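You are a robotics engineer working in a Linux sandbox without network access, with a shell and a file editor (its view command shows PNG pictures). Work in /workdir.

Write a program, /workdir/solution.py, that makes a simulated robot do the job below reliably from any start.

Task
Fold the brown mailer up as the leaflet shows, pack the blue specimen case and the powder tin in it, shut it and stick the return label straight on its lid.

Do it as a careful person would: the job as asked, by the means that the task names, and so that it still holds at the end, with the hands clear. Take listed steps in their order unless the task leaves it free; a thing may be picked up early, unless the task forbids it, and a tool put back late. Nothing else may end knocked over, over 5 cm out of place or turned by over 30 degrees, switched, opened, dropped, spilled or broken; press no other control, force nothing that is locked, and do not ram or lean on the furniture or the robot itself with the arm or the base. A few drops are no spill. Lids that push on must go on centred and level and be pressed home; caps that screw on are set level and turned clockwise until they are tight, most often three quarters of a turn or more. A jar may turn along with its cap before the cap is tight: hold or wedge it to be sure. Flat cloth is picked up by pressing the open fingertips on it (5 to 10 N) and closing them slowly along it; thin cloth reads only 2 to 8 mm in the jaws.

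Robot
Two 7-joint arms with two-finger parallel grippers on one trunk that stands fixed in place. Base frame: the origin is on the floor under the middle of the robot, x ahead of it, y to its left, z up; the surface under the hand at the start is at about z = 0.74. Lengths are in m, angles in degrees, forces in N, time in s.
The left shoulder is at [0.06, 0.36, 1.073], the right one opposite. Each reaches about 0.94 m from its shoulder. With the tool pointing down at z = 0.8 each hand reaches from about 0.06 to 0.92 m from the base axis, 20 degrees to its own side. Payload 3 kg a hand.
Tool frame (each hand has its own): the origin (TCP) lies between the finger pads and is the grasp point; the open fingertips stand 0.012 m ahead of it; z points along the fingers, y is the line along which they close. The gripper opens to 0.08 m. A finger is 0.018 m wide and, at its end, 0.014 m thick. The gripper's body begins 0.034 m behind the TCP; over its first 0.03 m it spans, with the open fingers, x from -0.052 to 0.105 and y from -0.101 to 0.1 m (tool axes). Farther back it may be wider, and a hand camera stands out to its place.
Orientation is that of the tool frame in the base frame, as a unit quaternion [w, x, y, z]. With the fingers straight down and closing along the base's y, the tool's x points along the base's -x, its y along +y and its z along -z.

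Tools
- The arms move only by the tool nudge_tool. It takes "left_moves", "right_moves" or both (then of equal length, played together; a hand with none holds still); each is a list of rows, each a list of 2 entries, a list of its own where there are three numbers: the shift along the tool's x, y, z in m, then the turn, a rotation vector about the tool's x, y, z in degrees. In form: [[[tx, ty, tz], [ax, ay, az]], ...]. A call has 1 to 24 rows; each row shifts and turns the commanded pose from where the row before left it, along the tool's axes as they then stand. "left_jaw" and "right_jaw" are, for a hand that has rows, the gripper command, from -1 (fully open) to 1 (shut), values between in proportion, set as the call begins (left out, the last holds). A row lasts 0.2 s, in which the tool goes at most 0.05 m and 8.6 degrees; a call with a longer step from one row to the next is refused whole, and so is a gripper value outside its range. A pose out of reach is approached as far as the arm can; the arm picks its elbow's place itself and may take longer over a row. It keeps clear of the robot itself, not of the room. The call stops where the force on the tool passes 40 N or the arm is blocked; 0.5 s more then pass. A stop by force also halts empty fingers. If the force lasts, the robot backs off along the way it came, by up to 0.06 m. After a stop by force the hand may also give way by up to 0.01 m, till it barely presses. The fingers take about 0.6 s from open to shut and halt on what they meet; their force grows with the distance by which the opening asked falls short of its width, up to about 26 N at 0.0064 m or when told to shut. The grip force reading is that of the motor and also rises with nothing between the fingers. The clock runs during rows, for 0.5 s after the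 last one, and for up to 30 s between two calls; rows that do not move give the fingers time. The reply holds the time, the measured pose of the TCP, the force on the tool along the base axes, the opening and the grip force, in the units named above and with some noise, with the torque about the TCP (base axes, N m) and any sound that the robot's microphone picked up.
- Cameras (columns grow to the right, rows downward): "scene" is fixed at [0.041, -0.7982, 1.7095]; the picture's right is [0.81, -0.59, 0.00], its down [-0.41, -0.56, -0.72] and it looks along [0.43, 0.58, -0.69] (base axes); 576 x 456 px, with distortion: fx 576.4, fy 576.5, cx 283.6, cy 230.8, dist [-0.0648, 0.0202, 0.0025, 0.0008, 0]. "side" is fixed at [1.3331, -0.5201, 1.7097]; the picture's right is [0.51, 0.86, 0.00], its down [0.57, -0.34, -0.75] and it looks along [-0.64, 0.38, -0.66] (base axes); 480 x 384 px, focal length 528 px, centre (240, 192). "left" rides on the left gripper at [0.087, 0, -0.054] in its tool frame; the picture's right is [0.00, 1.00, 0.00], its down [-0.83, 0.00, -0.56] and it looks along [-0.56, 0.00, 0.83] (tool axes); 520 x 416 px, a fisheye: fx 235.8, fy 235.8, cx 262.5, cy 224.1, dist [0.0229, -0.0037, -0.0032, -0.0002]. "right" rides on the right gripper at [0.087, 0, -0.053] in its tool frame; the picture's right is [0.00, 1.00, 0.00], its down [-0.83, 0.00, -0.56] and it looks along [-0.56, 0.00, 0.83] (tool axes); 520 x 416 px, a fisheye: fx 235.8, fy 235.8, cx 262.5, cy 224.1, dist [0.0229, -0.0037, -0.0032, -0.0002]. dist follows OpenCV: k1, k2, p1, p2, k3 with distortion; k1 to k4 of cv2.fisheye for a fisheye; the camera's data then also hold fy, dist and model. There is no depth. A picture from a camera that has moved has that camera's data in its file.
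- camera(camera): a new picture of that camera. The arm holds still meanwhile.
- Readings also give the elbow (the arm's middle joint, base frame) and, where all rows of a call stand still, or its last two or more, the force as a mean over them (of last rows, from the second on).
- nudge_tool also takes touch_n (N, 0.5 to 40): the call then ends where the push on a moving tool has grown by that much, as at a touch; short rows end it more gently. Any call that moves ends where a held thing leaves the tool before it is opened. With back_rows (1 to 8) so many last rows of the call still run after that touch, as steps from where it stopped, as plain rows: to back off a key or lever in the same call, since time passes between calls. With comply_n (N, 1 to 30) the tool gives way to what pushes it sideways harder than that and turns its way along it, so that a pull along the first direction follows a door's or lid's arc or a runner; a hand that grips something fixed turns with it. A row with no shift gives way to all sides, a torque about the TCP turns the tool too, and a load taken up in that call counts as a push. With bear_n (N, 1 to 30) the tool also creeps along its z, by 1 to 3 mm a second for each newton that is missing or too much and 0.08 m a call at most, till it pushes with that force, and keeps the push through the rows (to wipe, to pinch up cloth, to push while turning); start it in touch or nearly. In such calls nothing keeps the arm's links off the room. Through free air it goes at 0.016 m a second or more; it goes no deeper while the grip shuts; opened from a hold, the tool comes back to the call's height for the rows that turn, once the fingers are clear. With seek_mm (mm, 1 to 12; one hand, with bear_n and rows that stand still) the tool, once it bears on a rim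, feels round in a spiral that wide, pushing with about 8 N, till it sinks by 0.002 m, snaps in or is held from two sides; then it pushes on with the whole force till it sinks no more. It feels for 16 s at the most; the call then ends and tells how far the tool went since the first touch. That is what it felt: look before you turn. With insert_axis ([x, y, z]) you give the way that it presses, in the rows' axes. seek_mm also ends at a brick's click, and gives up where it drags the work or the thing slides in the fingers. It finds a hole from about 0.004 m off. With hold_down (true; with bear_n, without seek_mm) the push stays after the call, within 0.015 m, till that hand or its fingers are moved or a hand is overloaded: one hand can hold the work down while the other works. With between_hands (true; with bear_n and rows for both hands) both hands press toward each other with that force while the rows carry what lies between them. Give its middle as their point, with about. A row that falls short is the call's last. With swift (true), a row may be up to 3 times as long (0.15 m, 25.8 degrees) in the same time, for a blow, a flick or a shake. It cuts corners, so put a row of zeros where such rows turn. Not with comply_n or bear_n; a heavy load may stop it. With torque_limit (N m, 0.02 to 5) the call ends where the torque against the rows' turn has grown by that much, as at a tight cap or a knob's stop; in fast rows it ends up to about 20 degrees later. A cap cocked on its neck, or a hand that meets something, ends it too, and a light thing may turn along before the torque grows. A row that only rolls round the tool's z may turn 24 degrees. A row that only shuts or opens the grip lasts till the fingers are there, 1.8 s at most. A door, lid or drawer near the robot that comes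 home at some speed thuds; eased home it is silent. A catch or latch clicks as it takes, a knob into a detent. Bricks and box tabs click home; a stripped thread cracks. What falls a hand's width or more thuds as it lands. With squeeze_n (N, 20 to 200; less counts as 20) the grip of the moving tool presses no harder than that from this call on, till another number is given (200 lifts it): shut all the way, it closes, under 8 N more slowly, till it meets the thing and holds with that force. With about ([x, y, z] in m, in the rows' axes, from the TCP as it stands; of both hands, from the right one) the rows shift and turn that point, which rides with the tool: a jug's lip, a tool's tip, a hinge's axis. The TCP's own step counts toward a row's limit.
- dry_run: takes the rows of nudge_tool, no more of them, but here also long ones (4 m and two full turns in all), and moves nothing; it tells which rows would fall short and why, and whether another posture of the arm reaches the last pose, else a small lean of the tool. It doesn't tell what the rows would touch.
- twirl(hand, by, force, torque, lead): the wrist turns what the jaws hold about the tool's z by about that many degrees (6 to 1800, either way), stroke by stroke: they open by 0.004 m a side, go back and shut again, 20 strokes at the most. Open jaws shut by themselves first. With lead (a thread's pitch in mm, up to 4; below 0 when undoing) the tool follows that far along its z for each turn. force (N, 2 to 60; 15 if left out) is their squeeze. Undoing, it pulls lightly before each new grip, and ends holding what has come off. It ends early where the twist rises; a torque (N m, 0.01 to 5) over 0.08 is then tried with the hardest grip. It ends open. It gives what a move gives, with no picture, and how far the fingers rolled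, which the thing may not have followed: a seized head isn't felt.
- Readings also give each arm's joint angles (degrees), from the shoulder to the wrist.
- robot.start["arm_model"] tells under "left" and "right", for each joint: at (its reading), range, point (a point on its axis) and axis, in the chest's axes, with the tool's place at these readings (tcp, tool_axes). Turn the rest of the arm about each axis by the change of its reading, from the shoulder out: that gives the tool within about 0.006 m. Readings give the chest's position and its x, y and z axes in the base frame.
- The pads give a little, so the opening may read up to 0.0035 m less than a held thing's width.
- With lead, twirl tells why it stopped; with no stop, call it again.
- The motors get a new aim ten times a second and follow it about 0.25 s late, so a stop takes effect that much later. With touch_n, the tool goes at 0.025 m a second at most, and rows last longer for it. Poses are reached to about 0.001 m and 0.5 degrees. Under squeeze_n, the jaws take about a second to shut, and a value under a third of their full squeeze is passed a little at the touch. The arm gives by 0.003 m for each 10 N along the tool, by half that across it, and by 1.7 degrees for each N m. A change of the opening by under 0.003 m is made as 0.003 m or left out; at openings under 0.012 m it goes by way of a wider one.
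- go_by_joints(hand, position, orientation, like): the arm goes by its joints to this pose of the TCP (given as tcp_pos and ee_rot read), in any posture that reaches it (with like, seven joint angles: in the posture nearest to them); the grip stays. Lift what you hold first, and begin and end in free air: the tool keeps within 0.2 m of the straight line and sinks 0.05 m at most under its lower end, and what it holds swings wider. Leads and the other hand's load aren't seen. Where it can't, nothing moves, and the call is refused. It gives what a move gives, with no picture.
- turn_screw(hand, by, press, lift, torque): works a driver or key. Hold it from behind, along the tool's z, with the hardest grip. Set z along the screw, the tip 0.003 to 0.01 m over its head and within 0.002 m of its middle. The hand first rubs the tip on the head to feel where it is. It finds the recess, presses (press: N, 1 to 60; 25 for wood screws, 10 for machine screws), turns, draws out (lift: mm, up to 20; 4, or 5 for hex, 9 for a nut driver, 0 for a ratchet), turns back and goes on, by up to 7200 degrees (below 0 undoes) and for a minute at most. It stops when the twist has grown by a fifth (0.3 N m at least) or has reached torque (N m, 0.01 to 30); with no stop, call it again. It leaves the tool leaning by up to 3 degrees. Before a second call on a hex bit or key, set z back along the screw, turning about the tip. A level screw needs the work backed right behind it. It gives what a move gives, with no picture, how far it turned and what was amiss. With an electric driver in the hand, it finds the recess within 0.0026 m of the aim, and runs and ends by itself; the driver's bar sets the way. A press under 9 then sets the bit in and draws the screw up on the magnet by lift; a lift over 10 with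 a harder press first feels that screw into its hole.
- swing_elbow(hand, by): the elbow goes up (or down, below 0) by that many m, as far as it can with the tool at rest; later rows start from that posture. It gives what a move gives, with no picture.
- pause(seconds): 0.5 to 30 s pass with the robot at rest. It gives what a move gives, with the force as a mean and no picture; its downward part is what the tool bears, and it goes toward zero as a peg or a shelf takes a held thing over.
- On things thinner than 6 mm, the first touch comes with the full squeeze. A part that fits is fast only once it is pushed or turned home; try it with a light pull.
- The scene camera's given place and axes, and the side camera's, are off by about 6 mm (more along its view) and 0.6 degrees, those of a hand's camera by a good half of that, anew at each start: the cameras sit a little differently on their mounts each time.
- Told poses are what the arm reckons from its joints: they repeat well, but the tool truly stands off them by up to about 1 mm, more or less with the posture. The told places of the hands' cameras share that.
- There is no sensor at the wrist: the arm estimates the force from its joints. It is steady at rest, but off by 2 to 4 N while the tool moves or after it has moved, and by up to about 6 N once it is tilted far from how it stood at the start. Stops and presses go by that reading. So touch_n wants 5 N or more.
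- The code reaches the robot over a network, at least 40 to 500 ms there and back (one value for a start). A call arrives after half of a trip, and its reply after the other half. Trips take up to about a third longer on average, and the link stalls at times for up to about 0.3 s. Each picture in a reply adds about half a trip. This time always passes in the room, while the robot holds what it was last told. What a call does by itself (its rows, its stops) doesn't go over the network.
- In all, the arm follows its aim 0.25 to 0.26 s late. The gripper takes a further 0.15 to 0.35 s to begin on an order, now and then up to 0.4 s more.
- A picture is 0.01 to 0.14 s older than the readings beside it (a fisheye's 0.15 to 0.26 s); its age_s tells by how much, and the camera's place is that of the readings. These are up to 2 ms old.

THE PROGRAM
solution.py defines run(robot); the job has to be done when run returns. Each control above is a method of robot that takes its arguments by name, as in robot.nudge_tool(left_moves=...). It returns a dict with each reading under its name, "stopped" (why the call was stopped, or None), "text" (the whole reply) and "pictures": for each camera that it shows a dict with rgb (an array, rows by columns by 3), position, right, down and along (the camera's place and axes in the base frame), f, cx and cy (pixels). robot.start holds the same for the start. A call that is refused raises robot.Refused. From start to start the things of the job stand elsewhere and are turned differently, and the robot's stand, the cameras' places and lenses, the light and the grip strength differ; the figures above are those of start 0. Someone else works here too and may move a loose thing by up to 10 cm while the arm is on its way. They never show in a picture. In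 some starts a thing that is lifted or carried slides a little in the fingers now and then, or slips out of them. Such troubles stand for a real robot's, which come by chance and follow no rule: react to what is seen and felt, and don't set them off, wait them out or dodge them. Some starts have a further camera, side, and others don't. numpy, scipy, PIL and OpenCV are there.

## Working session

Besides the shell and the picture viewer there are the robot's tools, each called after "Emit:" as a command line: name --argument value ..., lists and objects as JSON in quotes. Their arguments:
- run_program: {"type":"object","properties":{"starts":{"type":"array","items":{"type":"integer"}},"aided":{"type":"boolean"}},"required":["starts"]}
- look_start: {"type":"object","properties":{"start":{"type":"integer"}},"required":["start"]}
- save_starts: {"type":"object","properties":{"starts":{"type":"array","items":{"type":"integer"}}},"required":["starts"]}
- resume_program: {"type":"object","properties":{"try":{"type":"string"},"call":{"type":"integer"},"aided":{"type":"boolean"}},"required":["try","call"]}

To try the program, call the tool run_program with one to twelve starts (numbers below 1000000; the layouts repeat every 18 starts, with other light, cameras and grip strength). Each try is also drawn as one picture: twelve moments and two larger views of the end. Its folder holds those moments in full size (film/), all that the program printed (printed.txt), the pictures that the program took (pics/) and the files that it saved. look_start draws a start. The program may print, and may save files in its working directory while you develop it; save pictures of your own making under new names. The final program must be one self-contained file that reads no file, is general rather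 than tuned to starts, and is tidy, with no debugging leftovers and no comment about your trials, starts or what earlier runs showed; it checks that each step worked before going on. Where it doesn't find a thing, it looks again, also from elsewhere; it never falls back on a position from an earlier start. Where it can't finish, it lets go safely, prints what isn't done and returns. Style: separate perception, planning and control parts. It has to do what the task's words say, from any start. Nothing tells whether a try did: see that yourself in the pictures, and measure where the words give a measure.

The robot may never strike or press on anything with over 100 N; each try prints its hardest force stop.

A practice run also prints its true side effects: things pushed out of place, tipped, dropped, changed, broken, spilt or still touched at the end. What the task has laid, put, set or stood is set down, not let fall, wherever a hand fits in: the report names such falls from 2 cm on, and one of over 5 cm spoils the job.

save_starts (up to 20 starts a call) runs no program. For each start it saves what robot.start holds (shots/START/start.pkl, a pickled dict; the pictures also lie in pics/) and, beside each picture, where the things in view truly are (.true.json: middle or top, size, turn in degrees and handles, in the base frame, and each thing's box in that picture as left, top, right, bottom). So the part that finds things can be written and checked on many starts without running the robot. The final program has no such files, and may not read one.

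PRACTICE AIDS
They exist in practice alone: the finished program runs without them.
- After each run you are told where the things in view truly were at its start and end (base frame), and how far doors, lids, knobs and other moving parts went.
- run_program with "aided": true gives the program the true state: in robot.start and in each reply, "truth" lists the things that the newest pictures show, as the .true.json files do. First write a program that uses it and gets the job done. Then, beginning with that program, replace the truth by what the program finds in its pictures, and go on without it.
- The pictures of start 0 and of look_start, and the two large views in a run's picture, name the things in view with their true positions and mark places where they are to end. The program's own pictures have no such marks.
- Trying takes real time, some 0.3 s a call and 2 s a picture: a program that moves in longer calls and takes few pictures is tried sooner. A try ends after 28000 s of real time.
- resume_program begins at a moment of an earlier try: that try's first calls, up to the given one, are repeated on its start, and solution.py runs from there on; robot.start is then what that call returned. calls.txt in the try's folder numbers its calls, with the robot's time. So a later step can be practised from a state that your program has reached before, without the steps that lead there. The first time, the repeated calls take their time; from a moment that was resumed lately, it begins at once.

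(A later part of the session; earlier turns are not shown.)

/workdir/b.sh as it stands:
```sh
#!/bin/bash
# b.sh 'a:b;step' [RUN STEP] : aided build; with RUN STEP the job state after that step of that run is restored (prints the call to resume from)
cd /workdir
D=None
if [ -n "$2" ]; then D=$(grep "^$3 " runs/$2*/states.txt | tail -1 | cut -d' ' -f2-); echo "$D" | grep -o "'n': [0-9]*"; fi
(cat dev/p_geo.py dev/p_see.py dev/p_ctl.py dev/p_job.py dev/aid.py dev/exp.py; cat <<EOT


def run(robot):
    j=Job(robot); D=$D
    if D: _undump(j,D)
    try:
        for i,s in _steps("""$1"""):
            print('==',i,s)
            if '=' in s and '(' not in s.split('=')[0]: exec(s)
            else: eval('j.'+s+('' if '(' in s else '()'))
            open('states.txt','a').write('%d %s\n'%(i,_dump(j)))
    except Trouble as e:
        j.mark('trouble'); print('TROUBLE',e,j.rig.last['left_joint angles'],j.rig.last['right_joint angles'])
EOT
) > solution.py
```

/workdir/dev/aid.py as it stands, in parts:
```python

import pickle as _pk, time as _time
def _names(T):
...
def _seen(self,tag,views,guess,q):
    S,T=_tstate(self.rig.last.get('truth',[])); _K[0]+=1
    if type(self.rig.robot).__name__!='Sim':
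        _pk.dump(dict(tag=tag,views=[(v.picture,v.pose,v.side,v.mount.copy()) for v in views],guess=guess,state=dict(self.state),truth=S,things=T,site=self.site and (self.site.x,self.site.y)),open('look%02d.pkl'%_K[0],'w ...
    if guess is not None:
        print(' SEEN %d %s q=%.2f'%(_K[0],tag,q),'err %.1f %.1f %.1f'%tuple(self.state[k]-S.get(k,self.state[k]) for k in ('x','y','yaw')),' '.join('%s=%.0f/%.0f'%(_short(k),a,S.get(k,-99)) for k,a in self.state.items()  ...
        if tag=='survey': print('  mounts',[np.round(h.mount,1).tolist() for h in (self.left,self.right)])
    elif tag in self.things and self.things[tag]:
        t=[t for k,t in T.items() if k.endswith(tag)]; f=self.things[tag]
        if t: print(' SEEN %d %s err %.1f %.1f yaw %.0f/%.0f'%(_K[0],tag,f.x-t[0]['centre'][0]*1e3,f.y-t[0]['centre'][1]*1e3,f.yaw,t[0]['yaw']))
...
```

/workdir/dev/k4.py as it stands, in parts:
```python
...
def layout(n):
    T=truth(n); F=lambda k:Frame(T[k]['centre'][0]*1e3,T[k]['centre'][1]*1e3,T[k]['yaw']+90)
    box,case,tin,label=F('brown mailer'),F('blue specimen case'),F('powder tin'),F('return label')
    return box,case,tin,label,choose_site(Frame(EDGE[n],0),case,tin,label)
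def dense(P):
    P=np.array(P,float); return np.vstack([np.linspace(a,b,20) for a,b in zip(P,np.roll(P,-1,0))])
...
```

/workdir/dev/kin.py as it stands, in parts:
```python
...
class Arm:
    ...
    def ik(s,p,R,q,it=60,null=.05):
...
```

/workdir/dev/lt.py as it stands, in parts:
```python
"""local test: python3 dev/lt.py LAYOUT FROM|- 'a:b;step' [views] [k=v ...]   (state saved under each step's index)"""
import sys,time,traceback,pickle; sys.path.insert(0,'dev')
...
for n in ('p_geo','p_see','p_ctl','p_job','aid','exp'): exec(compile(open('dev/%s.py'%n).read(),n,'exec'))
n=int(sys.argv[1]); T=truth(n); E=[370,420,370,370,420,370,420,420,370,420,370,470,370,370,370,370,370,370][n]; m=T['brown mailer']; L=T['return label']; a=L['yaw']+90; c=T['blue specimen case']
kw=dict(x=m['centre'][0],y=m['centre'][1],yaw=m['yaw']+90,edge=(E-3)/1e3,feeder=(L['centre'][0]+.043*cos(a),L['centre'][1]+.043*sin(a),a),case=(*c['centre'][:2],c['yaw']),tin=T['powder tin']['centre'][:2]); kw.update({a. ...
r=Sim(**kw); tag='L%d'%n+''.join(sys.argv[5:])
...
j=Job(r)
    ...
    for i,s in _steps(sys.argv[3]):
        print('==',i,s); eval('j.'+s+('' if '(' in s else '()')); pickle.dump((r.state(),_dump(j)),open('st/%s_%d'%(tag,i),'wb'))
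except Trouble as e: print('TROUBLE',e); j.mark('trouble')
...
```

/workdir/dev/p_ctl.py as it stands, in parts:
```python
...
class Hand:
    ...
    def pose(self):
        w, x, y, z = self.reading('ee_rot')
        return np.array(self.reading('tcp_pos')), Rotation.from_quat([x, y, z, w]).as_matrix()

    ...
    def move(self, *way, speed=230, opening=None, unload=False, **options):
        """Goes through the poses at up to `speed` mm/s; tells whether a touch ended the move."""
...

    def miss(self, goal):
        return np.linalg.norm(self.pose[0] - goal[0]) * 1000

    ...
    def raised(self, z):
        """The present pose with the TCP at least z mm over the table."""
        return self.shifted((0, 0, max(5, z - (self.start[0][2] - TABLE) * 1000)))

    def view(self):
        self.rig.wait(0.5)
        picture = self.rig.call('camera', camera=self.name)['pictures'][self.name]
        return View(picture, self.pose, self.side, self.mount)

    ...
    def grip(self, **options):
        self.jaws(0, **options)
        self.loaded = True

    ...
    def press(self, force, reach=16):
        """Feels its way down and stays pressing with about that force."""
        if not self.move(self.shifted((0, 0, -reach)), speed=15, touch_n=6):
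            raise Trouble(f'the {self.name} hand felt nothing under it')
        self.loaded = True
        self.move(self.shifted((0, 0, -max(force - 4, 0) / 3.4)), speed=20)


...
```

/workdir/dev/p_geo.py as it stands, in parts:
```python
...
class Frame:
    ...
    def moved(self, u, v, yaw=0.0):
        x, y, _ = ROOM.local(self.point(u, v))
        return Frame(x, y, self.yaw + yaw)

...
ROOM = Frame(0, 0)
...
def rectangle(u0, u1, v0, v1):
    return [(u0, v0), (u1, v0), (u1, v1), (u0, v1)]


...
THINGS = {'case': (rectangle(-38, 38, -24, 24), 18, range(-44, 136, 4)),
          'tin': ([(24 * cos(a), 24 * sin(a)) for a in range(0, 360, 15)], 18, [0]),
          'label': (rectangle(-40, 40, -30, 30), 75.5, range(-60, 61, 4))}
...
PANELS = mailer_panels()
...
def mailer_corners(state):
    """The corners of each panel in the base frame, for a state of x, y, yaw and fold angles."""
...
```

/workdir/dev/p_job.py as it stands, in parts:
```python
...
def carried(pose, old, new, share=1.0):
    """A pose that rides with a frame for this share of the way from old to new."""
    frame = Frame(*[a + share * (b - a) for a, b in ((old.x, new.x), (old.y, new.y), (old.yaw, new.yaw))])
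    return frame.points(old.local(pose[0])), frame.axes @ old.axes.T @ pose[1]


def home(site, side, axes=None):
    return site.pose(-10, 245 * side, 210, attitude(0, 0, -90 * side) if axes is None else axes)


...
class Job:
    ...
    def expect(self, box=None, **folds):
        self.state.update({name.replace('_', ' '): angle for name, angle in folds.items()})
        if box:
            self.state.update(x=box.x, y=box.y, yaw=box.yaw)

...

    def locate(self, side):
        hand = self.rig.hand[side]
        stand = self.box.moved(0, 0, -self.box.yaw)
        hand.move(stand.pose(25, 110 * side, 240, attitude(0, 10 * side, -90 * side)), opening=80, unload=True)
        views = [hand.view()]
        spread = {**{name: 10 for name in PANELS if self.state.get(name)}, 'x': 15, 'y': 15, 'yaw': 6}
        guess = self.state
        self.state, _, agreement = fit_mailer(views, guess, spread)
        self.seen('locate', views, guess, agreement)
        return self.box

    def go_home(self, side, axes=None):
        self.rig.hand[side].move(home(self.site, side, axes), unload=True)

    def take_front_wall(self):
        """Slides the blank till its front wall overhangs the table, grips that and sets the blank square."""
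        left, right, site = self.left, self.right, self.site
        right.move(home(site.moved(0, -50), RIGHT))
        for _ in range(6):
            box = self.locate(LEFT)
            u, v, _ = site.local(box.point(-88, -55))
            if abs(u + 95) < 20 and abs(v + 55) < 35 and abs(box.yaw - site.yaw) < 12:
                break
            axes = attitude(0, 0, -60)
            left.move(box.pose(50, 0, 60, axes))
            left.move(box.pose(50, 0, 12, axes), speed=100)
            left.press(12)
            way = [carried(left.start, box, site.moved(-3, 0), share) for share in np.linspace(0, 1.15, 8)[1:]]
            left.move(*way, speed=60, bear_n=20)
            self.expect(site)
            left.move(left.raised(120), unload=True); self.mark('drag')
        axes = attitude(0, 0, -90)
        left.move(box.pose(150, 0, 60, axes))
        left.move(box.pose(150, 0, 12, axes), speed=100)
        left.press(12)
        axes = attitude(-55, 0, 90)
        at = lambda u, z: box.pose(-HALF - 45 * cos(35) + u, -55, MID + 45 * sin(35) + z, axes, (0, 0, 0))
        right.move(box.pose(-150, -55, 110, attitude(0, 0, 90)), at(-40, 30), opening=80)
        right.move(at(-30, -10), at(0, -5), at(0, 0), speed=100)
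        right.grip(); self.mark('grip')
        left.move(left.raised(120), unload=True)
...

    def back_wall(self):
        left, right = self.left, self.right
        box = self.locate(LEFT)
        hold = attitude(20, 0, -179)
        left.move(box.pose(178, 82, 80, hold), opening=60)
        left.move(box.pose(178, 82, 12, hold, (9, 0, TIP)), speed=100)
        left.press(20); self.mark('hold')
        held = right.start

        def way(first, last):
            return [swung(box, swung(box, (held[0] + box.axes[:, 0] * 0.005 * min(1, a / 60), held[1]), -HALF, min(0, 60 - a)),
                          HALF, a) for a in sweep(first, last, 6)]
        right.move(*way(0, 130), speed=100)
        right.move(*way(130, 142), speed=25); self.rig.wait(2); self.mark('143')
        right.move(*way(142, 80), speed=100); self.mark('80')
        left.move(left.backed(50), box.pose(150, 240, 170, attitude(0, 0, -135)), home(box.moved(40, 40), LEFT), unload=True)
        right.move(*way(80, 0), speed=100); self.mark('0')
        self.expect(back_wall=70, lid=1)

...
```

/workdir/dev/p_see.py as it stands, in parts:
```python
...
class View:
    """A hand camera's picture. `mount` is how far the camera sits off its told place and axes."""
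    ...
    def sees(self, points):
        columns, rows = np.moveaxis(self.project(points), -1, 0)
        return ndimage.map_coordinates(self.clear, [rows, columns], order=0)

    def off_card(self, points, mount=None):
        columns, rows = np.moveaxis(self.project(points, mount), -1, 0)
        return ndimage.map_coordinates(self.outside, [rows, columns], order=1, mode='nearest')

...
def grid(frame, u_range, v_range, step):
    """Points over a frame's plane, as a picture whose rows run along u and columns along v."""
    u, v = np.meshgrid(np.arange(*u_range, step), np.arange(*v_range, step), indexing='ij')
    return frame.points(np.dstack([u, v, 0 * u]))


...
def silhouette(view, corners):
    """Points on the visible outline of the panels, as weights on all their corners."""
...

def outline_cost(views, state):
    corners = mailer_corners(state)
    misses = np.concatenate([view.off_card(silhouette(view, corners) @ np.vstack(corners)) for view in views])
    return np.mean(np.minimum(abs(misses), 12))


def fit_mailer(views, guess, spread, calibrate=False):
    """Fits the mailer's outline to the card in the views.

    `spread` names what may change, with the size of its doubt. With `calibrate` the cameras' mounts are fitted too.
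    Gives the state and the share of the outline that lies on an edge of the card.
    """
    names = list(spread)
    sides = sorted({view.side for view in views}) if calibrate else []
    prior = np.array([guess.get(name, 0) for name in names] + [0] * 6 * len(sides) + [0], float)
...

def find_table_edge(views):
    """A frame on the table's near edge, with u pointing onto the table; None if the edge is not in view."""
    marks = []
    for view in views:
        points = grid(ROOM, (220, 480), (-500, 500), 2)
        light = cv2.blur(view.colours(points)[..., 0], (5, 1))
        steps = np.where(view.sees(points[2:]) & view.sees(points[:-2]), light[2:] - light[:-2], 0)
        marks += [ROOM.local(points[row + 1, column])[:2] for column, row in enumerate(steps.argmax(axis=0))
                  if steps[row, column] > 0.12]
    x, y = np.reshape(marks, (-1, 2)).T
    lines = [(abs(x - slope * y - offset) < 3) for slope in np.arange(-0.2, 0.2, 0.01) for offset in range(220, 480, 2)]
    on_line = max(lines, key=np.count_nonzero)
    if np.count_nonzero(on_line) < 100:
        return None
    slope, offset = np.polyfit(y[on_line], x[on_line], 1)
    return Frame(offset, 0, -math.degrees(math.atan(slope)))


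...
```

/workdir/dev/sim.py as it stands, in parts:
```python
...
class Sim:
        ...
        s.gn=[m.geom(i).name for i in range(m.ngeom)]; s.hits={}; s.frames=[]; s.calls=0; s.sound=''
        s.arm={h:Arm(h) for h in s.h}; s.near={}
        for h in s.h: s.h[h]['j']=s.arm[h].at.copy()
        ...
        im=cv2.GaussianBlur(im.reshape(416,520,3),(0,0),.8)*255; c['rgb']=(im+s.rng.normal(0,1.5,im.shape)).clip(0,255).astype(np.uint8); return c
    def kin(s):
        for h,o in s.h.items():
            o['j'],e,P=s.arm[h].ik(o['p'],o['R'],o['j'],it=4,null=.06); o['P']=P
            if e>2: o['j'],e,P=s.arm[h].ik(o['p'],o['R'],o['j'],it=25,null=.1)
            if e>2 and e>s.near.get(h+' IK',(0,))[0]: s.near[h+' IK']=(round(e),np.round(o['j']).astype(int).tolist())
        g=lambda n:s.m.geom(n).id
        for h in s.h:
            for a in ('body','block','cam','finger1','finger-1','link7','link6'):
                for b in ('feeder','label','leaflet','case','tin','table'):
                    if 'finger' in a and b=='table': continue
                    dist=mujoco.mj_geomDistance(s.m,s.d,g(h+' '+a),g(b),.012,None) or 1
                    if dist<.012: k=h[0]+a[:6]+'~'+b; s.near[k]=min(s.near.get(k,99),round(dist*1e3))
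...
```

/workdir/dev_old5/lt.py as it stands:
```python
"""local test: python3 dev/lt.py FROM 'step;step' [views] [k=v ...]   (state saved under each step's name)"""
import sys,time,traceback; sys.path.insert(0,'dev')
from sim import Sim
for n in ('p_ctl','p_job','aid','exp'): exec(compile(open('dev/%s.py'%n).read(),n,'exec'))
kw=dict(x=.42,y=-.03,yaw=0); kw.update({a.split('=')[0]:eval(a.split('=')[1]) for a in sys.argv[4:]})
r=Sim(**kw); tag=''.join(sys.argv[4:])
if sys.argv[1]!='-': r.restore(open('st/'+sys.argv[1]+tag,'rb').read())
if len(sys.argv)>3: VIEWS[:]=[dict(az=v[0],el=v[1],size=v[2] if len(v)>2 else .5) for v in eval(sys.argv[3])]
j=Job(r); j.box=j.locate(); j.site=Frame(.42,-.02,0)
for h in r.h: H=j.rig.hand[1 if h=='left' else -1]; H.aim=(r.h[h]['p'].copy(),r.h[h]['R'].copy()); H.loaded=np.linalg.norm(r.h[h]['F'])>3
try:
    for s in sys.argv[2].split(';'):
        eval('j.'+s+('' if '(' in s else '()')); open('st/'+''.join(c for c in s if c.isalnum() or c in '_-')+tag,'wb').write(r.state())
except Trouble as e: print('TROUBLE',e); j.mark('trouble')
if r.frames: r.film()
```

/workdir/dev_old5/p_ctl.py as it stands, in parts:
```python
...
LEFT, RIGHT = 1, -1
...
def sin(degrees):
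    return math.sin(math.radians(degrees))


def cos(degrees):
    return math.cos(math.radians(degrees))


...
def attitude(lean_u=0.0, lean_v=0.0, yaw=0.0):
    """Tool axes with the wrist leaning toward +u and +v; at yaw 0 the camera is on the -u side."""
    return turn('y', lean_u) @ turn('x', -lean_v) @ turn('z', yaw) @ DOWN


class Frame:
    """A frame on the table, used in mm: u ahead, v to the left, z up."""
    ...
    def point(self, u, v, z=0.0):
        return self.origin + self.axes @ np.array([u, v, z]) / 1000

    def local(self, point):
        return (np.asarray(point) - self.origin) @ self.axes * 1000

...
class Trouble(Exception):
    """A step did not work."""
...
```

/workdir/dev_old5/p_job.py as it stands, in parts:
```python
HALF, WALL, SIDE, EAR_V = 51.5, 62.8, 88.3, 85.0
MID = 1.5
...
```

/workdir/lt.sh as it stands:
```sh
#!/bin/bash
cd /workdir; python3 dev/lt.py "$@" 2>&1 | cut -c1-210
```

```bash
cd /workdir && python3 - <<'E'
s=open('dev/p_job.py').read()
a=s.index("    def locate(self, side):"); b=s.index("    def back_wall(self):")
s=s[:a]+'''    def locate(self, side):
        """Looks at the mailer and brings its state up to date."""
        hand = self.rig.hand[side]
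        stand = self.box.moved(0, 0, -self.box.yaw)
        views = []
        for u, v, z, yaw in ((25, 110, 240, -90), (-40, 130, 280, -50), (60, 150, 280, -120)):
            hand.move(stand.pose(u, v * side, z, attitude(0, 10 * side, yaw * side)), opening=80, unload=True)
            views.append(hand.view())
            state, agreement = find_mailer(views, self.state)
            if agreement > 0.6:
                guess, self.state = self.state, state
                self.seen('locate', views, guess, agreement)
                return self.box
            self.seen('lost', views, self.state, agreement)
        raise Trouble('the mailer does not look as it should')

    def drag(self, box):
        """Slides the flat blank toward the site under two fingertips, which slip a little on it."""
        hand, site = self.left, self.site
        axes = attitude(0, 0, -60)
        hand.move(box.pose(50, 0, 60, axes))
        hand.move(box.pose(50, 0, 12, axes), speed=100)
        hand.press(14)
        held = hand.start
        aside = Frame(box.x, site.y, box.yaw)
        goal = Frame(site.x + 0.15 * (site.x - box.x), site.y, site.yaw + 0.35 * (site.yaw - box.yaw))
        way = [carried(held, box, aside)]
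        way += [carried(way[0], aside, goal, share) for share in np.linspace(0, 1, 6)[1:]]
        hand.slide(*way)
        hand.move(hand.raised(120), unload=True); self.mark('drag')
        self.expect(site)

    def take_front_wall(self):
        """Slides the blank till its front wall overhangs the table, grips that and sets the blank square."""
        left, right, site = self.left, self.right, self.site
        right.move(home(site.moved(0, -50), RIGHT))
        for _ in range(6):
            box = self.locate(LEFT)
            u, v, _ = site.local(box.point(-88, -55))
            if abs(u + 95) < 20 and abs(v + 55) < 35 and abs(box.yaw - site.yaw) < 12:
                break
            self.drag(box)
        axes = attitude(0, 0, -90)
        left.move(box.pose(150, 0, 60, axes))
        left.move(box.pose(150, 0, 12, axes), speed=100)
        left.press(12)
        axes = attitude(-55, 0, 90)
        at = lambda u, z: box.pose(-HALF - 45 * cos(35) + u, -55, MID + 45 * sin(35) + z, axes, (0, 0, 0))
        right.move(box.pose(-150, -55, 110, attitude(0, 0, 90)), at(-40, 30), opening=80)
        right.move(at(-30, -10), at(0, -5), at(0, 0), speed=100)
        right.grip(); self.mark('grip')
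        left.move(left.raised(120), unload=True)
        right.move(*[carried(right.start, box, site, share) for share in np.linspace(0, 1, 4)[1:]], speed=100)
        self.expect(site, front_wall=32); self.mark('placed')

'''+s[b:]
open('dev/p_job.py','w').write(s)

s=open('dev/p_ctl.py').read()
s=s.replace('''    def miss(self, goal):''','''    def slide(self, *way):
        """Moves on while it presses; a stop by force only ends the move early."""
        try:
            self.move(*way, speed=50)
        except Trouble:
            self.aim = None

    def miss(self, goal):''')
open('dev/p_ctl.py','w').write(s)

s=open('dev/p_see.py').read()
a=s.index("def outline_cost"); b=s.index("def fit_mailer")
s=s[:a]+'''def search_mailer(view, state, count=3):
    """The states, shifted and turned from this one, whose outline lies best on the card's edge."""
    shifts = grid(ROOM, (-120, 121), (-120, 121), 8).reshape(-1, 1, 3) - ROOM.origin
    results = []
    for yaw in state['yaw'] + np.arange(-36, 37, 4):
        corners = mailer_corners({**state, 'yaw': yaw})
        points = silhouette(view, corners) @ np.vstack(corners) + shifts
        costs = np.where(view.sees(points), np.minimum(abs(view.off_card(points)), 12), 8).mean(axis=1)
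        dx, dy, _ = shifts[costs.argmin(), 0] * 1000
        results.append((costs.min(), state['x'] + dx, state['y'] + dy, yaw))
    return [{**state, 'x': x, 'y': y, 'yaw': yaw} for _, x, y, yaw in sorted(results)[:count]]


'''+s[b:]
s=s.replace('''def find_table_edge''','''def find_mailer(views, guess):
    """The state of the mailer and how well it agrees with the views; it may have been moved since the guess."""
    spread = {**{name: 10 for name in PANELS if guess.get(name)}, 'x': 15, 'y': 15, 'yaw': 6}
    fits = [fit_mailer(views, guess, spread)]
    if fits[0][2] < 0.75:
        fits += [fit_mailer(views, state, spread) for state in search_mailer(views[-1], guess)]
    state, _, agreement = max(fits, key=lambda fit: fit[2])
    return state, agreement


def find_table_edge''')
open('dev/p_see.py','w').write(s)

s=open('dev/aid.py').read()
s=s.replace("import pickle as _pk, time as _time","import pickle as _pk, time as _time, builtins as _b\n_LOCAL=[False]\ndef print(*a):\n    if _LOCAL[0]: _b.print(*a)\n    else:\n        with open('log.txt','a') as f: _b.print(*a,file=f)")
s=s.replace("    if guess is not None:\n","    if guess is not None:\n")
open('dev/aid.py','w').write(s)
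s=open('dev/lt.py').read()
s=s.replace("n=int(sys.argv[1]);","_LOCAL[0]=True; n=int(sys.argv[1]);")
open('dev/lt.py','w').write(s)
s=open('b.sh').read()
s=s.replace("j.rig.last['right_joint angles'])","j.rig.last['right_joint angles']); _b.print('TROUBLE',i,s,str(e)[:100])")
open('b.sh','w').write(s)
E
cat > dev/rf.py <<'E'
"""refit saved looks: rf.py RUNGLOB"""
import sys; sys.path.insert(0,'dev')
from pv import *
def load(f):
    D=pickle.load(open(f,'rb')); D['views']=[View(*v) for v in D['views']]; return D
short=lambda k:''.join(w[0] for w in k.split())
if __name__=='__main__':
  for f in sorted(glob.glob(sys.argv[1])):
    D=load(f)
    if D['tag'] not in('locate','lost'): continue
    t=time.time(); S,q=find_mailer(D['views'],D['guess']); T=D['truth']
    print(f[5:],'%.1fs q=%.2f'%(time.time()-t,q),'err %.1f %.1f %.1f'%tuple(S[k]-T.get(k,S[k]) for k in ('x','y','yaw')),' '.join('%s=%.0f/%.0f'%(short(k),a,T.get(k,-99)) for k,a in S.items() if k in PANELS))
E
python3 dev/rf.py 'runs/044*/look*.pkl'
```

```text
044_start1/look02.pkl 0.1s q=0.84 err -1.0 0.6 -0.2 
044_start1/look03.pkl 0.1s q=0.96 err -0.9 1.2 -0.1 
044_start1/look04.pkl 0.1s q=0.91 err -1.5 0.3 -0.3 fw=36/31
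044_start2/look02.pkl 0.1s q=0.96 err -0.3 0.3 0.4 
044_start9/look02.pkl 0.1s q=0.94 err -0.3 0.7 -0.2 
044_start9/look03.pkl 1.1s q=0.92 err -1.3 1.3 -0.0 
044_start9/look04.pkl 1.0s q=0.87 err -1.1 1.1 -0.1 fw=30/29
```

```bash
cd /workdir && (time ./lt.sh 9 - '0:12' ) 2>&1 | grep -v "^      [a-zA-Z]" | tail -90
```

```text
  mounts [[-2.0, -3.8, 2.6, -0.0, -0.0, 0.0], [-1.9, -3.8, 2.4, -0.0, 0.0, 0.0]]
survey     t26 [0.563 0.151 0.742] -118.0 tilt 0.1  gap300
== 1 take_front_wall
 SEEN 2 locate q=0.98 err -0.1 -0.1 -0.0 
drag       t39 [0.486 0.139 0.742] -98.2 tilt 0.1  gap169
       base~L f 29.7, back wall~L f 21.9
 SEEN 3 locate q=0.99 err -0.5 -0.1 -0.1 
drag       t49 [0.472 0.124 0.742] -93.4 tilt 0.1  gap171
       base~L f 23.8, back wall~L f 17.6
 SEEN 4 locate q=0.99 err -0.4 -0.1 -0.1 
grip       t62 [0.469 0.124 0.742] -93.6 tilt 1.0 fw=34 gap109
       back wall~L f 5.3, L f~lid 5.7, front wall~R f 52.0
placed     t64 [0.463 0.116 0.742] -90.0 tilt 1.1 fw=34 gap118
       front wall~R f 52.0
== 2 back_wall
 SEEN 5 locate q=0.95 err -0.7 -0.4 0.0 fw=33/34
hold       t72 [0.463 0.116 0.742] -90.0 tilt 0.9 fw=34 gap225
       front wall~R f 52.0, L f~lid 14.3, L f~L lid wing 11.0
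143        t80 [0.558 0.116 0.773] -89.9 tilt 144.4 fw=-49 bw=143 gap22
       front wall~R f 52.1, L f~lid 25.5, L f~L lid wing 12.8, L block~L front ear 0.9
80         t83 [0.508 0.116 0.793] -90.1 tilt 81.6 fw=14 bw=81 gap63
       front wall~R f 52.0, L f~lid 13.8, L f~L lid wing 13.0
0          t90 [0.463 0.116 0.742] -90.0 tilt 1.0 fw=34 bw=72 l=-3 gap300
       front wall~R f 52.1
== 3 front_wall
 SEEN 6 locate q=0.97 err -1.1 -0.5 -0.1 fw=34/34 bw=71/73 l=-2/-3
hold       t96 [0.463 0.116 0.743] -90.0 tilt 0.1 fw=35 bw=73 gap165
       front wall~R f 52.0, L f~L inner wall 25.3
88         t98 [0.464 0.116 0.742] -89.9 tilt 0.1 fw=88 bw=73 gap140
       front wall~R f 52.0, L f~L inner wall 26.0
behind     t104 [0.464 0.116 0.742] -89.9 tilt 0.0 fw=50 bw=73 gap93
       front wall~R f 52.0, L f~L inner wall 24.8
143        t111 [0.464 0.116 0.742] -89.7 tilt 0.1 fw=138 bw=73 gap70
       L f~L inner wall 24.5, front wall~R f 1.4
free       t118 [0.464 0.116 0.742] -89.7 tilt 0.1 fw=78 bw=73 gap300
       front wall~R f 1.1, L f~L inner wall 25.0
== 4 hold_front(-1)
 SEEN 7 locate q=1.00 err -0.3 0.2 -0.0 fw=77/78 bw=72/72 l=-1/-1
holding    t125 [0.464 0.116 0.742] -89.6 tilt 0.1 fw=90 bw=73 gap276
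       front wall~R f 52.0
== 5 ears(1)
150        t137 [0.464 0.115 0.742] -89.5 tilt 0.1 fw=90 bw=73 lfe=149 gap83
       front wall~R f 52.0, L f~L front ear 0.7
110        t144 [0.464 0.115 0.742] -89.7 tilt 0.1 fw=90 bw=74 lfe=86 lbe=107 gap89
       front wall~R f 52.0, L f~L front ear 0.6, L back ear~L f 0.7
       NEAR {'lblock~case': 3}
ears       t145 [0.464 0.115 0.742] -89.6 tilt 0.1 fw=90 bw=73 lfe=86 lbe=62 gap207
       front wall~R f 52.0, L back ear~L f 0.7
== 6 tuck(1)
by         t149 [0.464 0.115 0.742] -89.6 tilt 0.1 fw=90 bw=73 lfe=86 lbe=62 gap123
       front wall~R f 52.0
top        t153 [0.465 0.115 0.742] -89.8 tilt 0.1 fw=90 bw=70 lfe=86 lbe=158 gap51
       front wall~R f 52.0, L back ear~L f 1.5
tucked     t156 [0.464 0.115 0.742] -89.6 tilt 0.1 fw=90 bw=73 lfe=86 lbe=90 gap116
       front wall~R f 52.0, L back ear~L f 0.7
== 7 let_go(-1)
== 8 hold_front(1)
 SEEN 8 locate q=0.99 err -0.5 -0.3 -0.0 fw=79/79 bw=73/73 l=-1/-2 lfe=85/86 lbe=88/90
holding    t169 [0.466 0.116 0.742] -89.0 tilt 0.1 fw=90 bw=73 lfe=86 lbe=90 gap275
       front wall~R f 52.0, front wall~L f 52.0
== 9 ears(-1)
150        t182 [0.466 0.117 0.742] -89.2 tilt 0.1 fw=90 bw=74 lfe=86 lbe=90 rfe=148 gap83
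       front wall~L f 52.0, R f~R front ear 0.7
110        t188 [0.467 0.117 0.742] -89.0 tilt 0.1 fw=90 bw=74 lfe=86 lbe=90 rfe=86 rbe=106 gap89
       front wall~L f 52.0, R f~R front ear 0.7, R back ear~R f 0.8
       NEAR {'rbody~label': -3}
ears       t190 [0.467 0.117 0.742] -89.1 tilt 0.1 fw=90 bw=74 lfe=86 lbe=90 rfe=86 rbe=61 gap206
       front wall~L f 52.0, R back ear~R f 0.8
== 10 tuck(-1)
by         t194 [0.467 0.117 0.742] -89.1 tilt 0.1 fw=90 bw=74 lfe=86 lbe=90 rfe=86 rbe=61 gap123
       front wall~L f 52.0
top        t198 [0.467 0.117 0.742] -88.9 tilt 0.1 fw=90 bw=70 lfe=86 lbe=90 rfe=86 rbe=158 gap51
       front wall~L f 52.0, R back ear~R f 0.8
tucked     t200 [0.467 0.117 0.742] -89.0 tilt 0.1 fw=90 bw=74 lfe=86 lbe=90 rfe=86 rbe=90 gap116
       front wall~L f 52.0, R back ear~R f 0.7
== 11 lift_side(-1,8)
under      t213 [0.471 0.117 0.762] -88.9 tilt 22.9 fw=91 bw=69 lfe=86 lbe=90 rfe=86 rbe=90 row=8 rwt=5 riw=5 gap216
       front wall~L f 52.0, R f~R inner wall 1.0
68         t216 [0.466 0.117 0.742] -89.0 tilt 0.1 fw=82 bw=73 lfe=86 lbe=90 rfe=86 rbe=90 row=62 rwt=6 riw=5 gap172
       front wall~L f 52.0, R f~R inner wall 0.5
low        t218 [0.466 0.117 0.742] -89.0 tilt 0.1 fw=82 bw=73 lfe=86 lbe=90 rfe=86 rbe=90 row=61 gap133
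       front wall~L f 52.0, R f~R inner wall 0.9, R f~R wall top 0.7, R f~R outer wall 1.2
up         t220 [0.466 0.117 0.742] -89.0 tilt 0.1 fw=82 bw=73 lfe=86 lbe=90 rfe=88 rbe=90 row=85 gap116
       front wall~L f 52.0, R f~R outer wall 0.8
back       t223 [0.466 0.117 0.742] -89.0 tilt 0.1 fw=82 bw=74 lfe=86 lbe=90 rfe=86 rbe=90 row=48 gap298
       front wall~L f 52.0, R f~R outer wall 0.5, R body~R inner wall 0.2

real	1m8.158s
user	1m11.924s
sys	0m0.530s
```

```bash
cd /workdir && python3 - <<'E'
s=open('dev/sim.py').read()
s=s.replace("    def kin(s):\n","    def kin(s):\n        s.traj.append((s.step,[(*s.pose(h),s.d.qpos[s.h[h]['q']+7]) for h in s.h]))\n")
s=s.replace("s.arm={h:Arm(h) for h in s.h}; s.near={}","s.arm={h:Arm(h) for h in s.h}; s.near={}; s.traj=[]; s.step=0")
open('dev/sim.py','w').write(s)
s=open('dev/lt.py').read()
s=s.replace("print('==',i,s); eval","print('==',i,s); r.step=i; eval")
s+="pickle.dump((r.traj,(j.site.x,j.site.y)),open('st/traj_'+tag,'wb'))\n"
open('dev/lt.py','w').write(s)
E
(./lt.sh 7 - '0:39' > v/l7.txt 2>&1 &) ; (time ./lt.sh 0 - '0:39' ) > v/l0.txt 2>&1; sleep 20; grep -h "NEAR\|TROUBLE\|SEEN\|==\|Error\|real" v/l0.txt | cut -c1-200; grep -h "NEAR\|TROUBLE" v/l7.txt
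```

```text
== 0 survey
 SEEN 1 survey q=0.99 err -0.0 0.0 -0.0 
== 1 take_front_wall
 SEEN 2 locate q=0.99 err 0.0 -0.1 0.0 
 SEEN 3 locate q=0.99 err -0.4 -0.1 -0.1 
 SEEN 4 locate q=0.99 err -0.5 -0.1 -0.1 
== 2 back_wall
 SEEN 5 locate q=0.95 err -0.6 -0.4 -0.0 fw=33/34
== 3 front_wall
 SEEN 6 locate q=0.96 err -1.2 -0.6 -0.1 fw=34/34 bw=71/73 l=-2/-3
== 4 hold_front(-1)
 SEEN 7 locate q=1.00 err -0.2 0.3 -0.1 fw=77/78 bw=72/73 l=-1/-1
== 5 ears(1)
       NEAR {'left IK': (54, [-108, 40, 117, 174, 39, 14, 65])}
== 6 tuck(1)
== 7 let_go(-1)
== 8 hold_front(1)
 SEEN 8 locate q=0.98 err -0.6 -0.4 -0.1 fw=79/79 bw=72/73 l=-1/-2 lfe=86/86 lbe=89/90
== 9 ears(-1)
       NEAR {'right IK': (22, [-21, -23, 35, 174, 84, 57, 31])}
       NEAR {'rbody~feeder': 1}
== 10 tuck(-1)
== 11 lift_side(-1,8)
       NEAR {'right IK': (140, [120, -38, -86, 130, 137, -33, -209])}
       NEAR {'right IK': (68, [99, -65, -88, 132, 152, -33, -64])}
== 12 let_go(1)
== 13 hold_front(-1,0,35,50,2)
 SEEN 9 locate q=1.00 err -0.4 -0.1 0.0 fw=78/79 bw=73/73 l=-1/-2 lfe=81/86 lbe=87/90 rfe=86/86 rbe=88/90 row=48/47 rwt=1/1 riw=0/2
       NEAR {'right IK': (137, [142, -40, -93, 114, 141, -33, -206])}
== 14 brace
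 SEEN 10 locate q=0.81 err -1.3 -0.4 -0.3 fw=88/88 bw=73/74 l=0/-1 lfe=81/86 lbe=88/90 rfe=86/86 rbe=90/90 row=45/46 rwt=0/1 riw=-1/1
       NEAR {'right IK': (98, [164, -51, -120, 127, 107, -33, -161])}
       NEAR {'right IK': (98, [164, -51, -120, 127, 107, -33, -161])}
       NEAR {'right IK': (98, [164, -51, -120, 127, 107, -33, -161])}
       NEAR {'right IK': (98, [164, -51, -120, 127, 107, -33, -161])}
== 15 let_go(-1)
== 16 roll_side(-1)
       NEAR {'right IK': (137, [120, -37, -86, 131, 138, -33, -209])}
       NEAR {'right IK': (68, [164, -52, -124, 122, 112, -33, -85])}
       NEAR {'right IK': (67, [164, -52, -124, 122, 112, -33, -85])}
       NEAR {'right IK': (65, [164, -52, -124, 123, 111, -33, -84])}
       NEAR {'right IK': (65, [164, -53, -125, 123, 110, -33, -83])}
       NEAR {'right IK': (137, [120, -37, -86, 131, 138, -33, -209])}
== 17 unbrace
       NEAR {'right IK': (137, [120, -37, -86, 131, 138, -33, -209])}
== 18 hold_front(-1,35,60,53,2)
 SEEN 11 locate q=1.00 err -0.1 -0.2 0.2 fw=87/89 bw=89/89 l=-0/-0 lfe=77/82 lbe=87/87 rfe=86/90 rbe=90/90 row=87/90 rwt=90/89 riw=90/91
       NEAR {'right IK': (137, [120, -37, -86, 131, 138, -33, -209])}
== 19 lift_side(1,0)
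       NEAR {'right IK': (60, [143, -77, -103, 119, 131, -33, -203])}
       NEAR {'right IK': (27, [142, -73, -103, 126, 123, -33, -198])}
== 20 roll_side(1)
== 21 let_go(-1)
== 22 pack('case',29)
 SEEN 12 locate q=0.98 err -0.1 0.1 -0.1 fw=87/88 bw=89/89 l=-1/-0 lfe=81/90 lbe=87/90 rfe=86/90 rbe=90/90 row=88/90 rwt=90/89 riw=90/91 low=87/90 lwt=90/90 liw=90/90
 SEEN 13 case err 0.3 0.6 yaw 78/-102
       NEAR {'right IK': (136, [120, -37, -85, 131, 138, -33, -209]), 'lfinger~case': 2}
       NEAR {'right IK': (136, [120, -37, -85, 131, 138, -33, -209]), 'lfinger~case': 2}
       NEAR {'right IK': (136, [120, -37, -85, 131, 138, -33, -209]), 'lfinger~case': 2}
== 23 pack('tin',-29)
 SEEN 14 locate q=0.99 err -0.3 0.2 -0.1 fw=87/88 bw=89/89 l=-1/-0 lfe=82/90 lbe=87/90 rfe=86/90 rbe=90/90 row=88/90 rwt=91/89 riw=90/91 low=87/90 lwt=90/90 liw=90/90
 SEEN 15 tin err 0.1 -0.6 yaw 0/0
       NEAR {'right IK': (136, [120, -37, -85, 131, 138, -33, -209]), 'lfinger~tin': 2}
       NEAR {'right IK': (136, [120, -37, -85, 131, 138, -33, -209]), 'lfinger~tin': 2, 'lfinger~case': 1}
       NEAR {'right IK': (136, [120, -37, -85, 131, 138, -33, -209]), 'lfinger~case': 1, 'lfinger~tin': 2}
== 24 locate(1)
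 SEEN 16 locate q=0.99 err -0.3 0.1 -0.1 fw=87/88 bw=89/89 l=-1/-0 lfe=81/90 lbe=87/90 rfe=86/90 rbe=90/90 row=88/90 rwt=91/89 riw=90/91 low=88/90 lwt=90/90 liw=90/90
== 25 hold_side(1)
       NEAR {'right IK': (136, [120, -37, -85, 131, 138, -33, -209])}
== 26 wing(-1)
       NEAR {'right IK': (115, [118, -35, -86, 132, 140, -33, -207])}
== 27 leave(1)
== 28 flap
== 29 wing(1)
== 30 leave(1)
== 31 locate(1)
 SEEN 17 locate q=0.98 err -0.1 0.1 0.0 fw=87/89 bw=88/88 l=2/1 lfe=82/90 lbe=87/90 rfe=86/90 rbe=90/90 row=87/90 rwt=92/88 riw=90/91 low=87/90 lwt=90/90 liw=90/90 rw=100/175 f=75/74 lw=100/99
== 32 hold_side(1)
== 33 leave(-1)
       NEAR {'right IK': (82, [92, -89, -95, 130, 157, -33, -81])}
== 34 shut
       NEAR {'right IK': (580, [164, -70, -72, 39, 130, -33, -209])}
       NEAR {'right IK': (253, [164, -57, -112, 87, 141, -33, -206])}
       NEAR {'right IK': (124, [164, -47, -115, 111, 126, -33, -184])}
       NEAR {'right IK': (123, [164, -41, -118, 132, 97, -33, -146])}
       NEAR {'right IK': (135, [164, -41, -120, 137, 88, -33, -134])}
       NEAR {'right IK': (120, [164, -43, -118, 130, 101, -33, -150])}
       NEAR {'right IK': (118, [164, -52, -119, 119, 115, -33, -170])}
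       NEAR {'right IK': (135, [120, -37, -86, 132, 138, -33, -209])}
== 35 leave(1)
       NEAR {'right IK': (135, [120, -37, -86, 132, 138, -33, -209])}
== 36 take_label
       NEAR {'right IK': (221, [164, -32, -126, 145, 91, -33, -100]), 'rfinger~label': -7, 'rfinger~feeder': 5}
       NEAR {'right IK': (207, [164, -37, -149, 160, 50, -33, -102]), 'rfinger~feeder': 6, 'rfinger~label': -3}
== 37 stick_label
 SEEN 19 locate q=1.00 err -0.1 -0.2 0.0 fw=86/88 bw=86/87 l=91/97 lfe=81/90 lbe=87/90 rfe=86/90 rbe=90/90 row=87/90 rwt=92/88 riw=90/92 low=87/90 lwt=90/89 liw=90/91 rw=100/100 f=88/82 lw=100/99
       NEAR {'right IK': (313, [164, -48, -134, 137, 83, -33, -84])}
       NEAR {'right IK': (313, [164, -48, -134, 137, 83, -33, -84])}
       NEAR {'right IK': (313, [164, -48, -133, 137, 83, -33, -84])}
== 38 rub_label
       NEAR {'right IK': (311, [164, -45, -130, 140, 87, -33, -80])}
 SEEN 22 locate q=1.00 err -0.2 -0.4 0.0 fw=86/88 bw=86/86 l=91/98 lfe=81/90 lbe=87/90 rfe=85/90 rbe=90/90 row=87/90 rwt=92/88 riw=90/91 low=88/90 lwt=90/88 liw=90/91 rw=100/100 f=88/81 lw=100/99
real	3m20.677s
       NEAR {'lfinger~case': 2}
       NEAR {'lfinger~case': 2}
       NEAR {'lfinger~case': 2}
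       NEAR {'lfinger~tin': 2}
       NEAR {'lfinger~tin': 2, 'lfinger~case': 1}
       NEAR {'lfinger~case': 1, 'lfinger~tin': 2}
       NEAR {'rfinger~label': -7, 'rfinger~feeder': 6}
       NEAR {'rfinger~feeder': 7, 'rfinger~label': -3}
```

```bash
cd /workdir && cat > dev/k5.py <<'E'
import sys,pickle; sys.path.insert(0,'dev')
from k4 import *
traj,(sx,sy)=pickle.load(open('st/traj_L7','rb'))
def boxpts(a,b,c,n=6):
    g=[np.linspace(*r,max(2,int(abs(r[1]-r[0])/n)+1)) for r in (a,b,c)]; P=np.array(np.meshgrid(*g)).reshape(3,-1).T
    k=np.any([(P[:,i]==r[0])|(P[:,i]==r[1]) for i,r in enumerate((a,b,c))],0); return P[k]
H=np.vstack([boxpts((-21,21),(-101,101),(-34,-50)),boxpts((-30,30),(-102,102),(-50,-105)),boxpts((-53,-25),(-17,17),(-45,-83)),boxpts((80,114),(-15,15),(-50,-83)),boxpts((25,90),(-12,12),(-68,-83)),boxpts((-40,40),(-40,40),(-105,-190)),boxpts((-55,55),(-55,55),(-190,-310))])
Fg=boxpts((-9,9),(0,16),(12,-34))
N=260; st=4; Z=np.full((N,N),400.); W=np.zeros((N,N),int)
for step,hs in traj:
    if step<2 or step in (22,23,36): continue
    for p,R,w in hs:
        P=np.vstack([H,Fg+(0,w*1e3,0),(Fg+(0,w*1e3,0))*(1,-1,1)])@R.T+(p-(sx/1e3,sy/1e3,.74))*1e3
        P=P[P[:,2]<130]; P=P[np.argsort(-P[:,2])]; i,j=np.clip(np.int32(np.round(P[:,:2]/st+N/2)),0,N-1).T
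        k=P[:,2]<Z[i,j]; Z[i[k],j[k]]=P[k,2]; W[i[k],j[k]]=step
pickle.dump((Z,W),open('st/keep','wb'))
E
python3 dev/k5.py; cat > dev/k6.py <<'E'
import sys,pickle; sys.path.insert(0,'dev')
from k4 import *
Z,W=pickle.load(open('st/keep','rb')); N=260; st=4; k=3
im=np.full((N,N,3),255,np.uint8); im[Z<100]=(230,230,230); im[Z<80]=(150,220,255); im[Z<22]=(80,80,255)
im=cv2.resize(im,None,fx=k,fy=k,interpolation=0)
px=lambda P:np.int32((np.array(P)[:,1::-1]/st+N/2)*k)
for c in mailer_corners(dict(x=0,y=0,yaw=0)): cv2.polylines(im,[px(c[::2]*1e3)],True,(0,80,120))
D=[ndimage.distance_transform_edt(Z>h,return_indices=True) for h in (22,80)]
for n in range(18):
    box,case,tin,label,site=layout(n); o='%2d'%n
    for f,P,col,d in ((case,rectangle(-24,24,-38,38),(255,0,0),0),(tin,THINGS['tin'][0],(90,90,90),0),(label,rectangle(-40,40,-30,30),(0,160,0),1),(label,rectangle(-16,102,-60,60),(0,0,0),1)):
        Q=site.local(f.points(np.c_[P,np.zeros(len(P))])); cv2.polylines(im,[px(Q)],True,col); i,j=np.int32(np.round(dense(Q)[:,:2]/st+N/2)).T
        a=D[d][0][i,j].argmin(); o+='  %3.0f(%2d)'%(D[d][0][i,j][a]*st,W[tuple(D[d][1][:,i[a],j[a]])])
    print(o)
cv2.imwrite('v/a.png',im[::-1,::-1][120:600])
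E
python3 dev/k6.py
```

```text
 0   22(16)  151(16)   16( 9)    0( 9)
 1   28( 5)  177(16)   13( 9)    0( 9)
 2   42( 5)  174(16)   23( 9)    0( 9)
 3    0(16)  152(16)   16( 9)    0( 9)
 4    0(16)  125( 2)   37( 9)   16( 9)
 5   11(16)  155(16)    9( 9)    0( 9)
 6    4(16)  157( 2)   22( 9)    8( 9)
 7    0(14)  150(16)   32( 9)   14( 9)
 8    9(16)  148(16)   20( 9)   11( 9)
 9    4( 5)  133( 2)    0( 9)   11( 9)
10   16(16)  169(16)   24( 9)    0( 9)
11   50(16)  118( 2)   40( 9)   16( 9)
12    4(16)  115( 2)   29( 9)    0( 9)
13   34( 5)  140(16)   24( 9)    0( 9)
14   28(16)  129(16)   38( 9)   20( 9)
15    0(16)  153(16)   20( 9)    0( 9)
16    0(16)  151(16)   32( 9)   13( 9)
17   12(16)  145(16)   25( 9)    0( 9)
```

View /workdir/v/a.png

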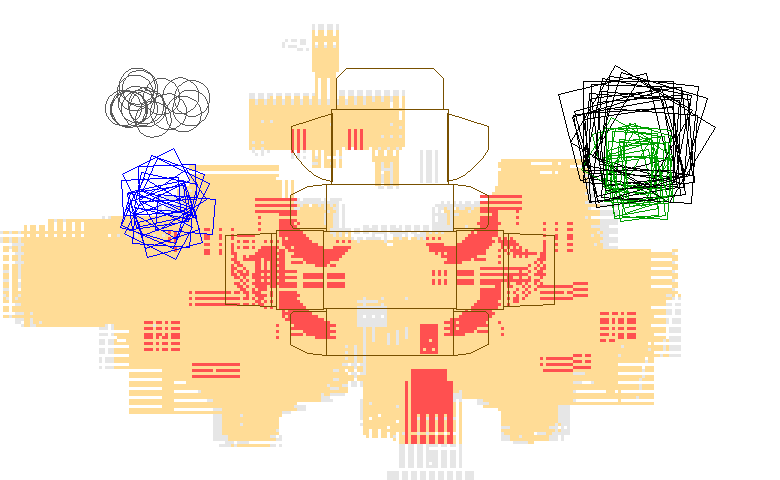

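```bash
cd /workdir && cat > dev/k7.py <<'E'
import sys,pickle; sys.path.insert(0,'dev')
from kin import *
traj,(sx,sy)=pickle.load(open('st/traj_'+sys.argv[1],'rb'))
lo,hi=map(int,sys.argv[2].split(':'))
for site in eval(sys.argv[3]):
    out=[]
    for k,h in enumerate(('left','right')):
        arm=Arm(h); q=arm.at.copy(); last=None; rec={}; laststep=-1
        for step,hs in traj:
            if step<lo or step>=hi or step in(22,23,36): continue
            p,R,w=hs[k]; p=p+np.array([site[0]-sx,site[1]-sy,0])/1e3
            if last is not None and np.linalg.norm(p-last[0])<.008 and np.trace(R.T@last[1])>2.99: continue
            last=p,R
            q,e,P=arm.ik(p,R,q,it=4,null=.06)
            if e>1: q,e,P=arm.ik(p,R,q,it=20,null=.1)
            r=rec.setdefault(step,[0,0,999,0,0]); 
            if e>2 or q[5]<-10:
                q2,e2,P=arm.ik(p,R,arm.at,it=50,null=.1); r[3]=max(r[3],e)
                if e2<e+1: q,e=q2,e2
            r[0]=max(r[0],e); r[1]=max(r[1],q[3]); r[2]=min(r[2],q[5]); r[4]=max(r[4],abs(q[6]+45))
        out+=['%s%d:%s'%(h[0],s,','.join(t for t,c in (('e%.0f'%r[0],r[0]>2),('j4=%.0f'%r[1],r[1]>167),('j6=%.0f'%r[2],r[2]<8),('jump%.0f'%r[3],r[3]>2),('j7',r[4]>158)) if c)) for s,r in rec.items() if r[0]>2 or r[1]>167 or r[2]<8 or r[3]>2 or r[4]>158]
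    print(site,' '.join(out))
E
python3 dev/k7.py L7 2:39 "[(420,-55),(420,110),(445,-55)]" & python3 dev/k7.py L7 2:39 "[(445,110),(470,-55),(520,90)]"; wait
```

```text
(420, -55) l5:j4=172 l6:e3,j6=-11,jump2,j7 l11:j6=2 l12:j4=169,j6=-10 l19:j4=169 r4:j4=168 r7:j4=170 r9:e11,j4=174,jump11 r10:j4=174,j6=-8 r11:j4=170 r15:j4=172 r16:j6=-3,jump10 r18:j4=174,j6=-7 r21:j4=174 r37:jump19
(420, 110) l3:j6=3 l5:e16,j4=174,jump16 l6:e57,j4=174,j6=-10,jump75 l8:j4=173,jump8 l12:e16,j4=174,jump16 l19:j4=169 l20:j6=6 r10:j6=-11 r16:j6=-10 r18:j6=-9,jump14
(445, -55) l5:j4=168 l6:j6=-8,j7 l11:j6=4 l12:j6=-7 r9:j4=171 r10:j4=169,j6=-8 r15:j4=169 r16:j6=2 r19:j6=7 r21:j4=168,j6=6
(445, 110) l3:j6=6 l5:j4=171 l6:j4=174,j6=-9 l8:j4=170,j6=-6 l11:j6=-7 l12:j4=170 r10:j6=-10 r16:j6=-10
(470, -55) l6:j6=-14,j7 r9:j4=167 r10:j6=-11,j7 r11:j6=-3 r16:j6=2
(520, 90) l6:j6=-21 l8:j6=2 l11:j6=2 r10:j6=-7 r34:e21,jump21
```

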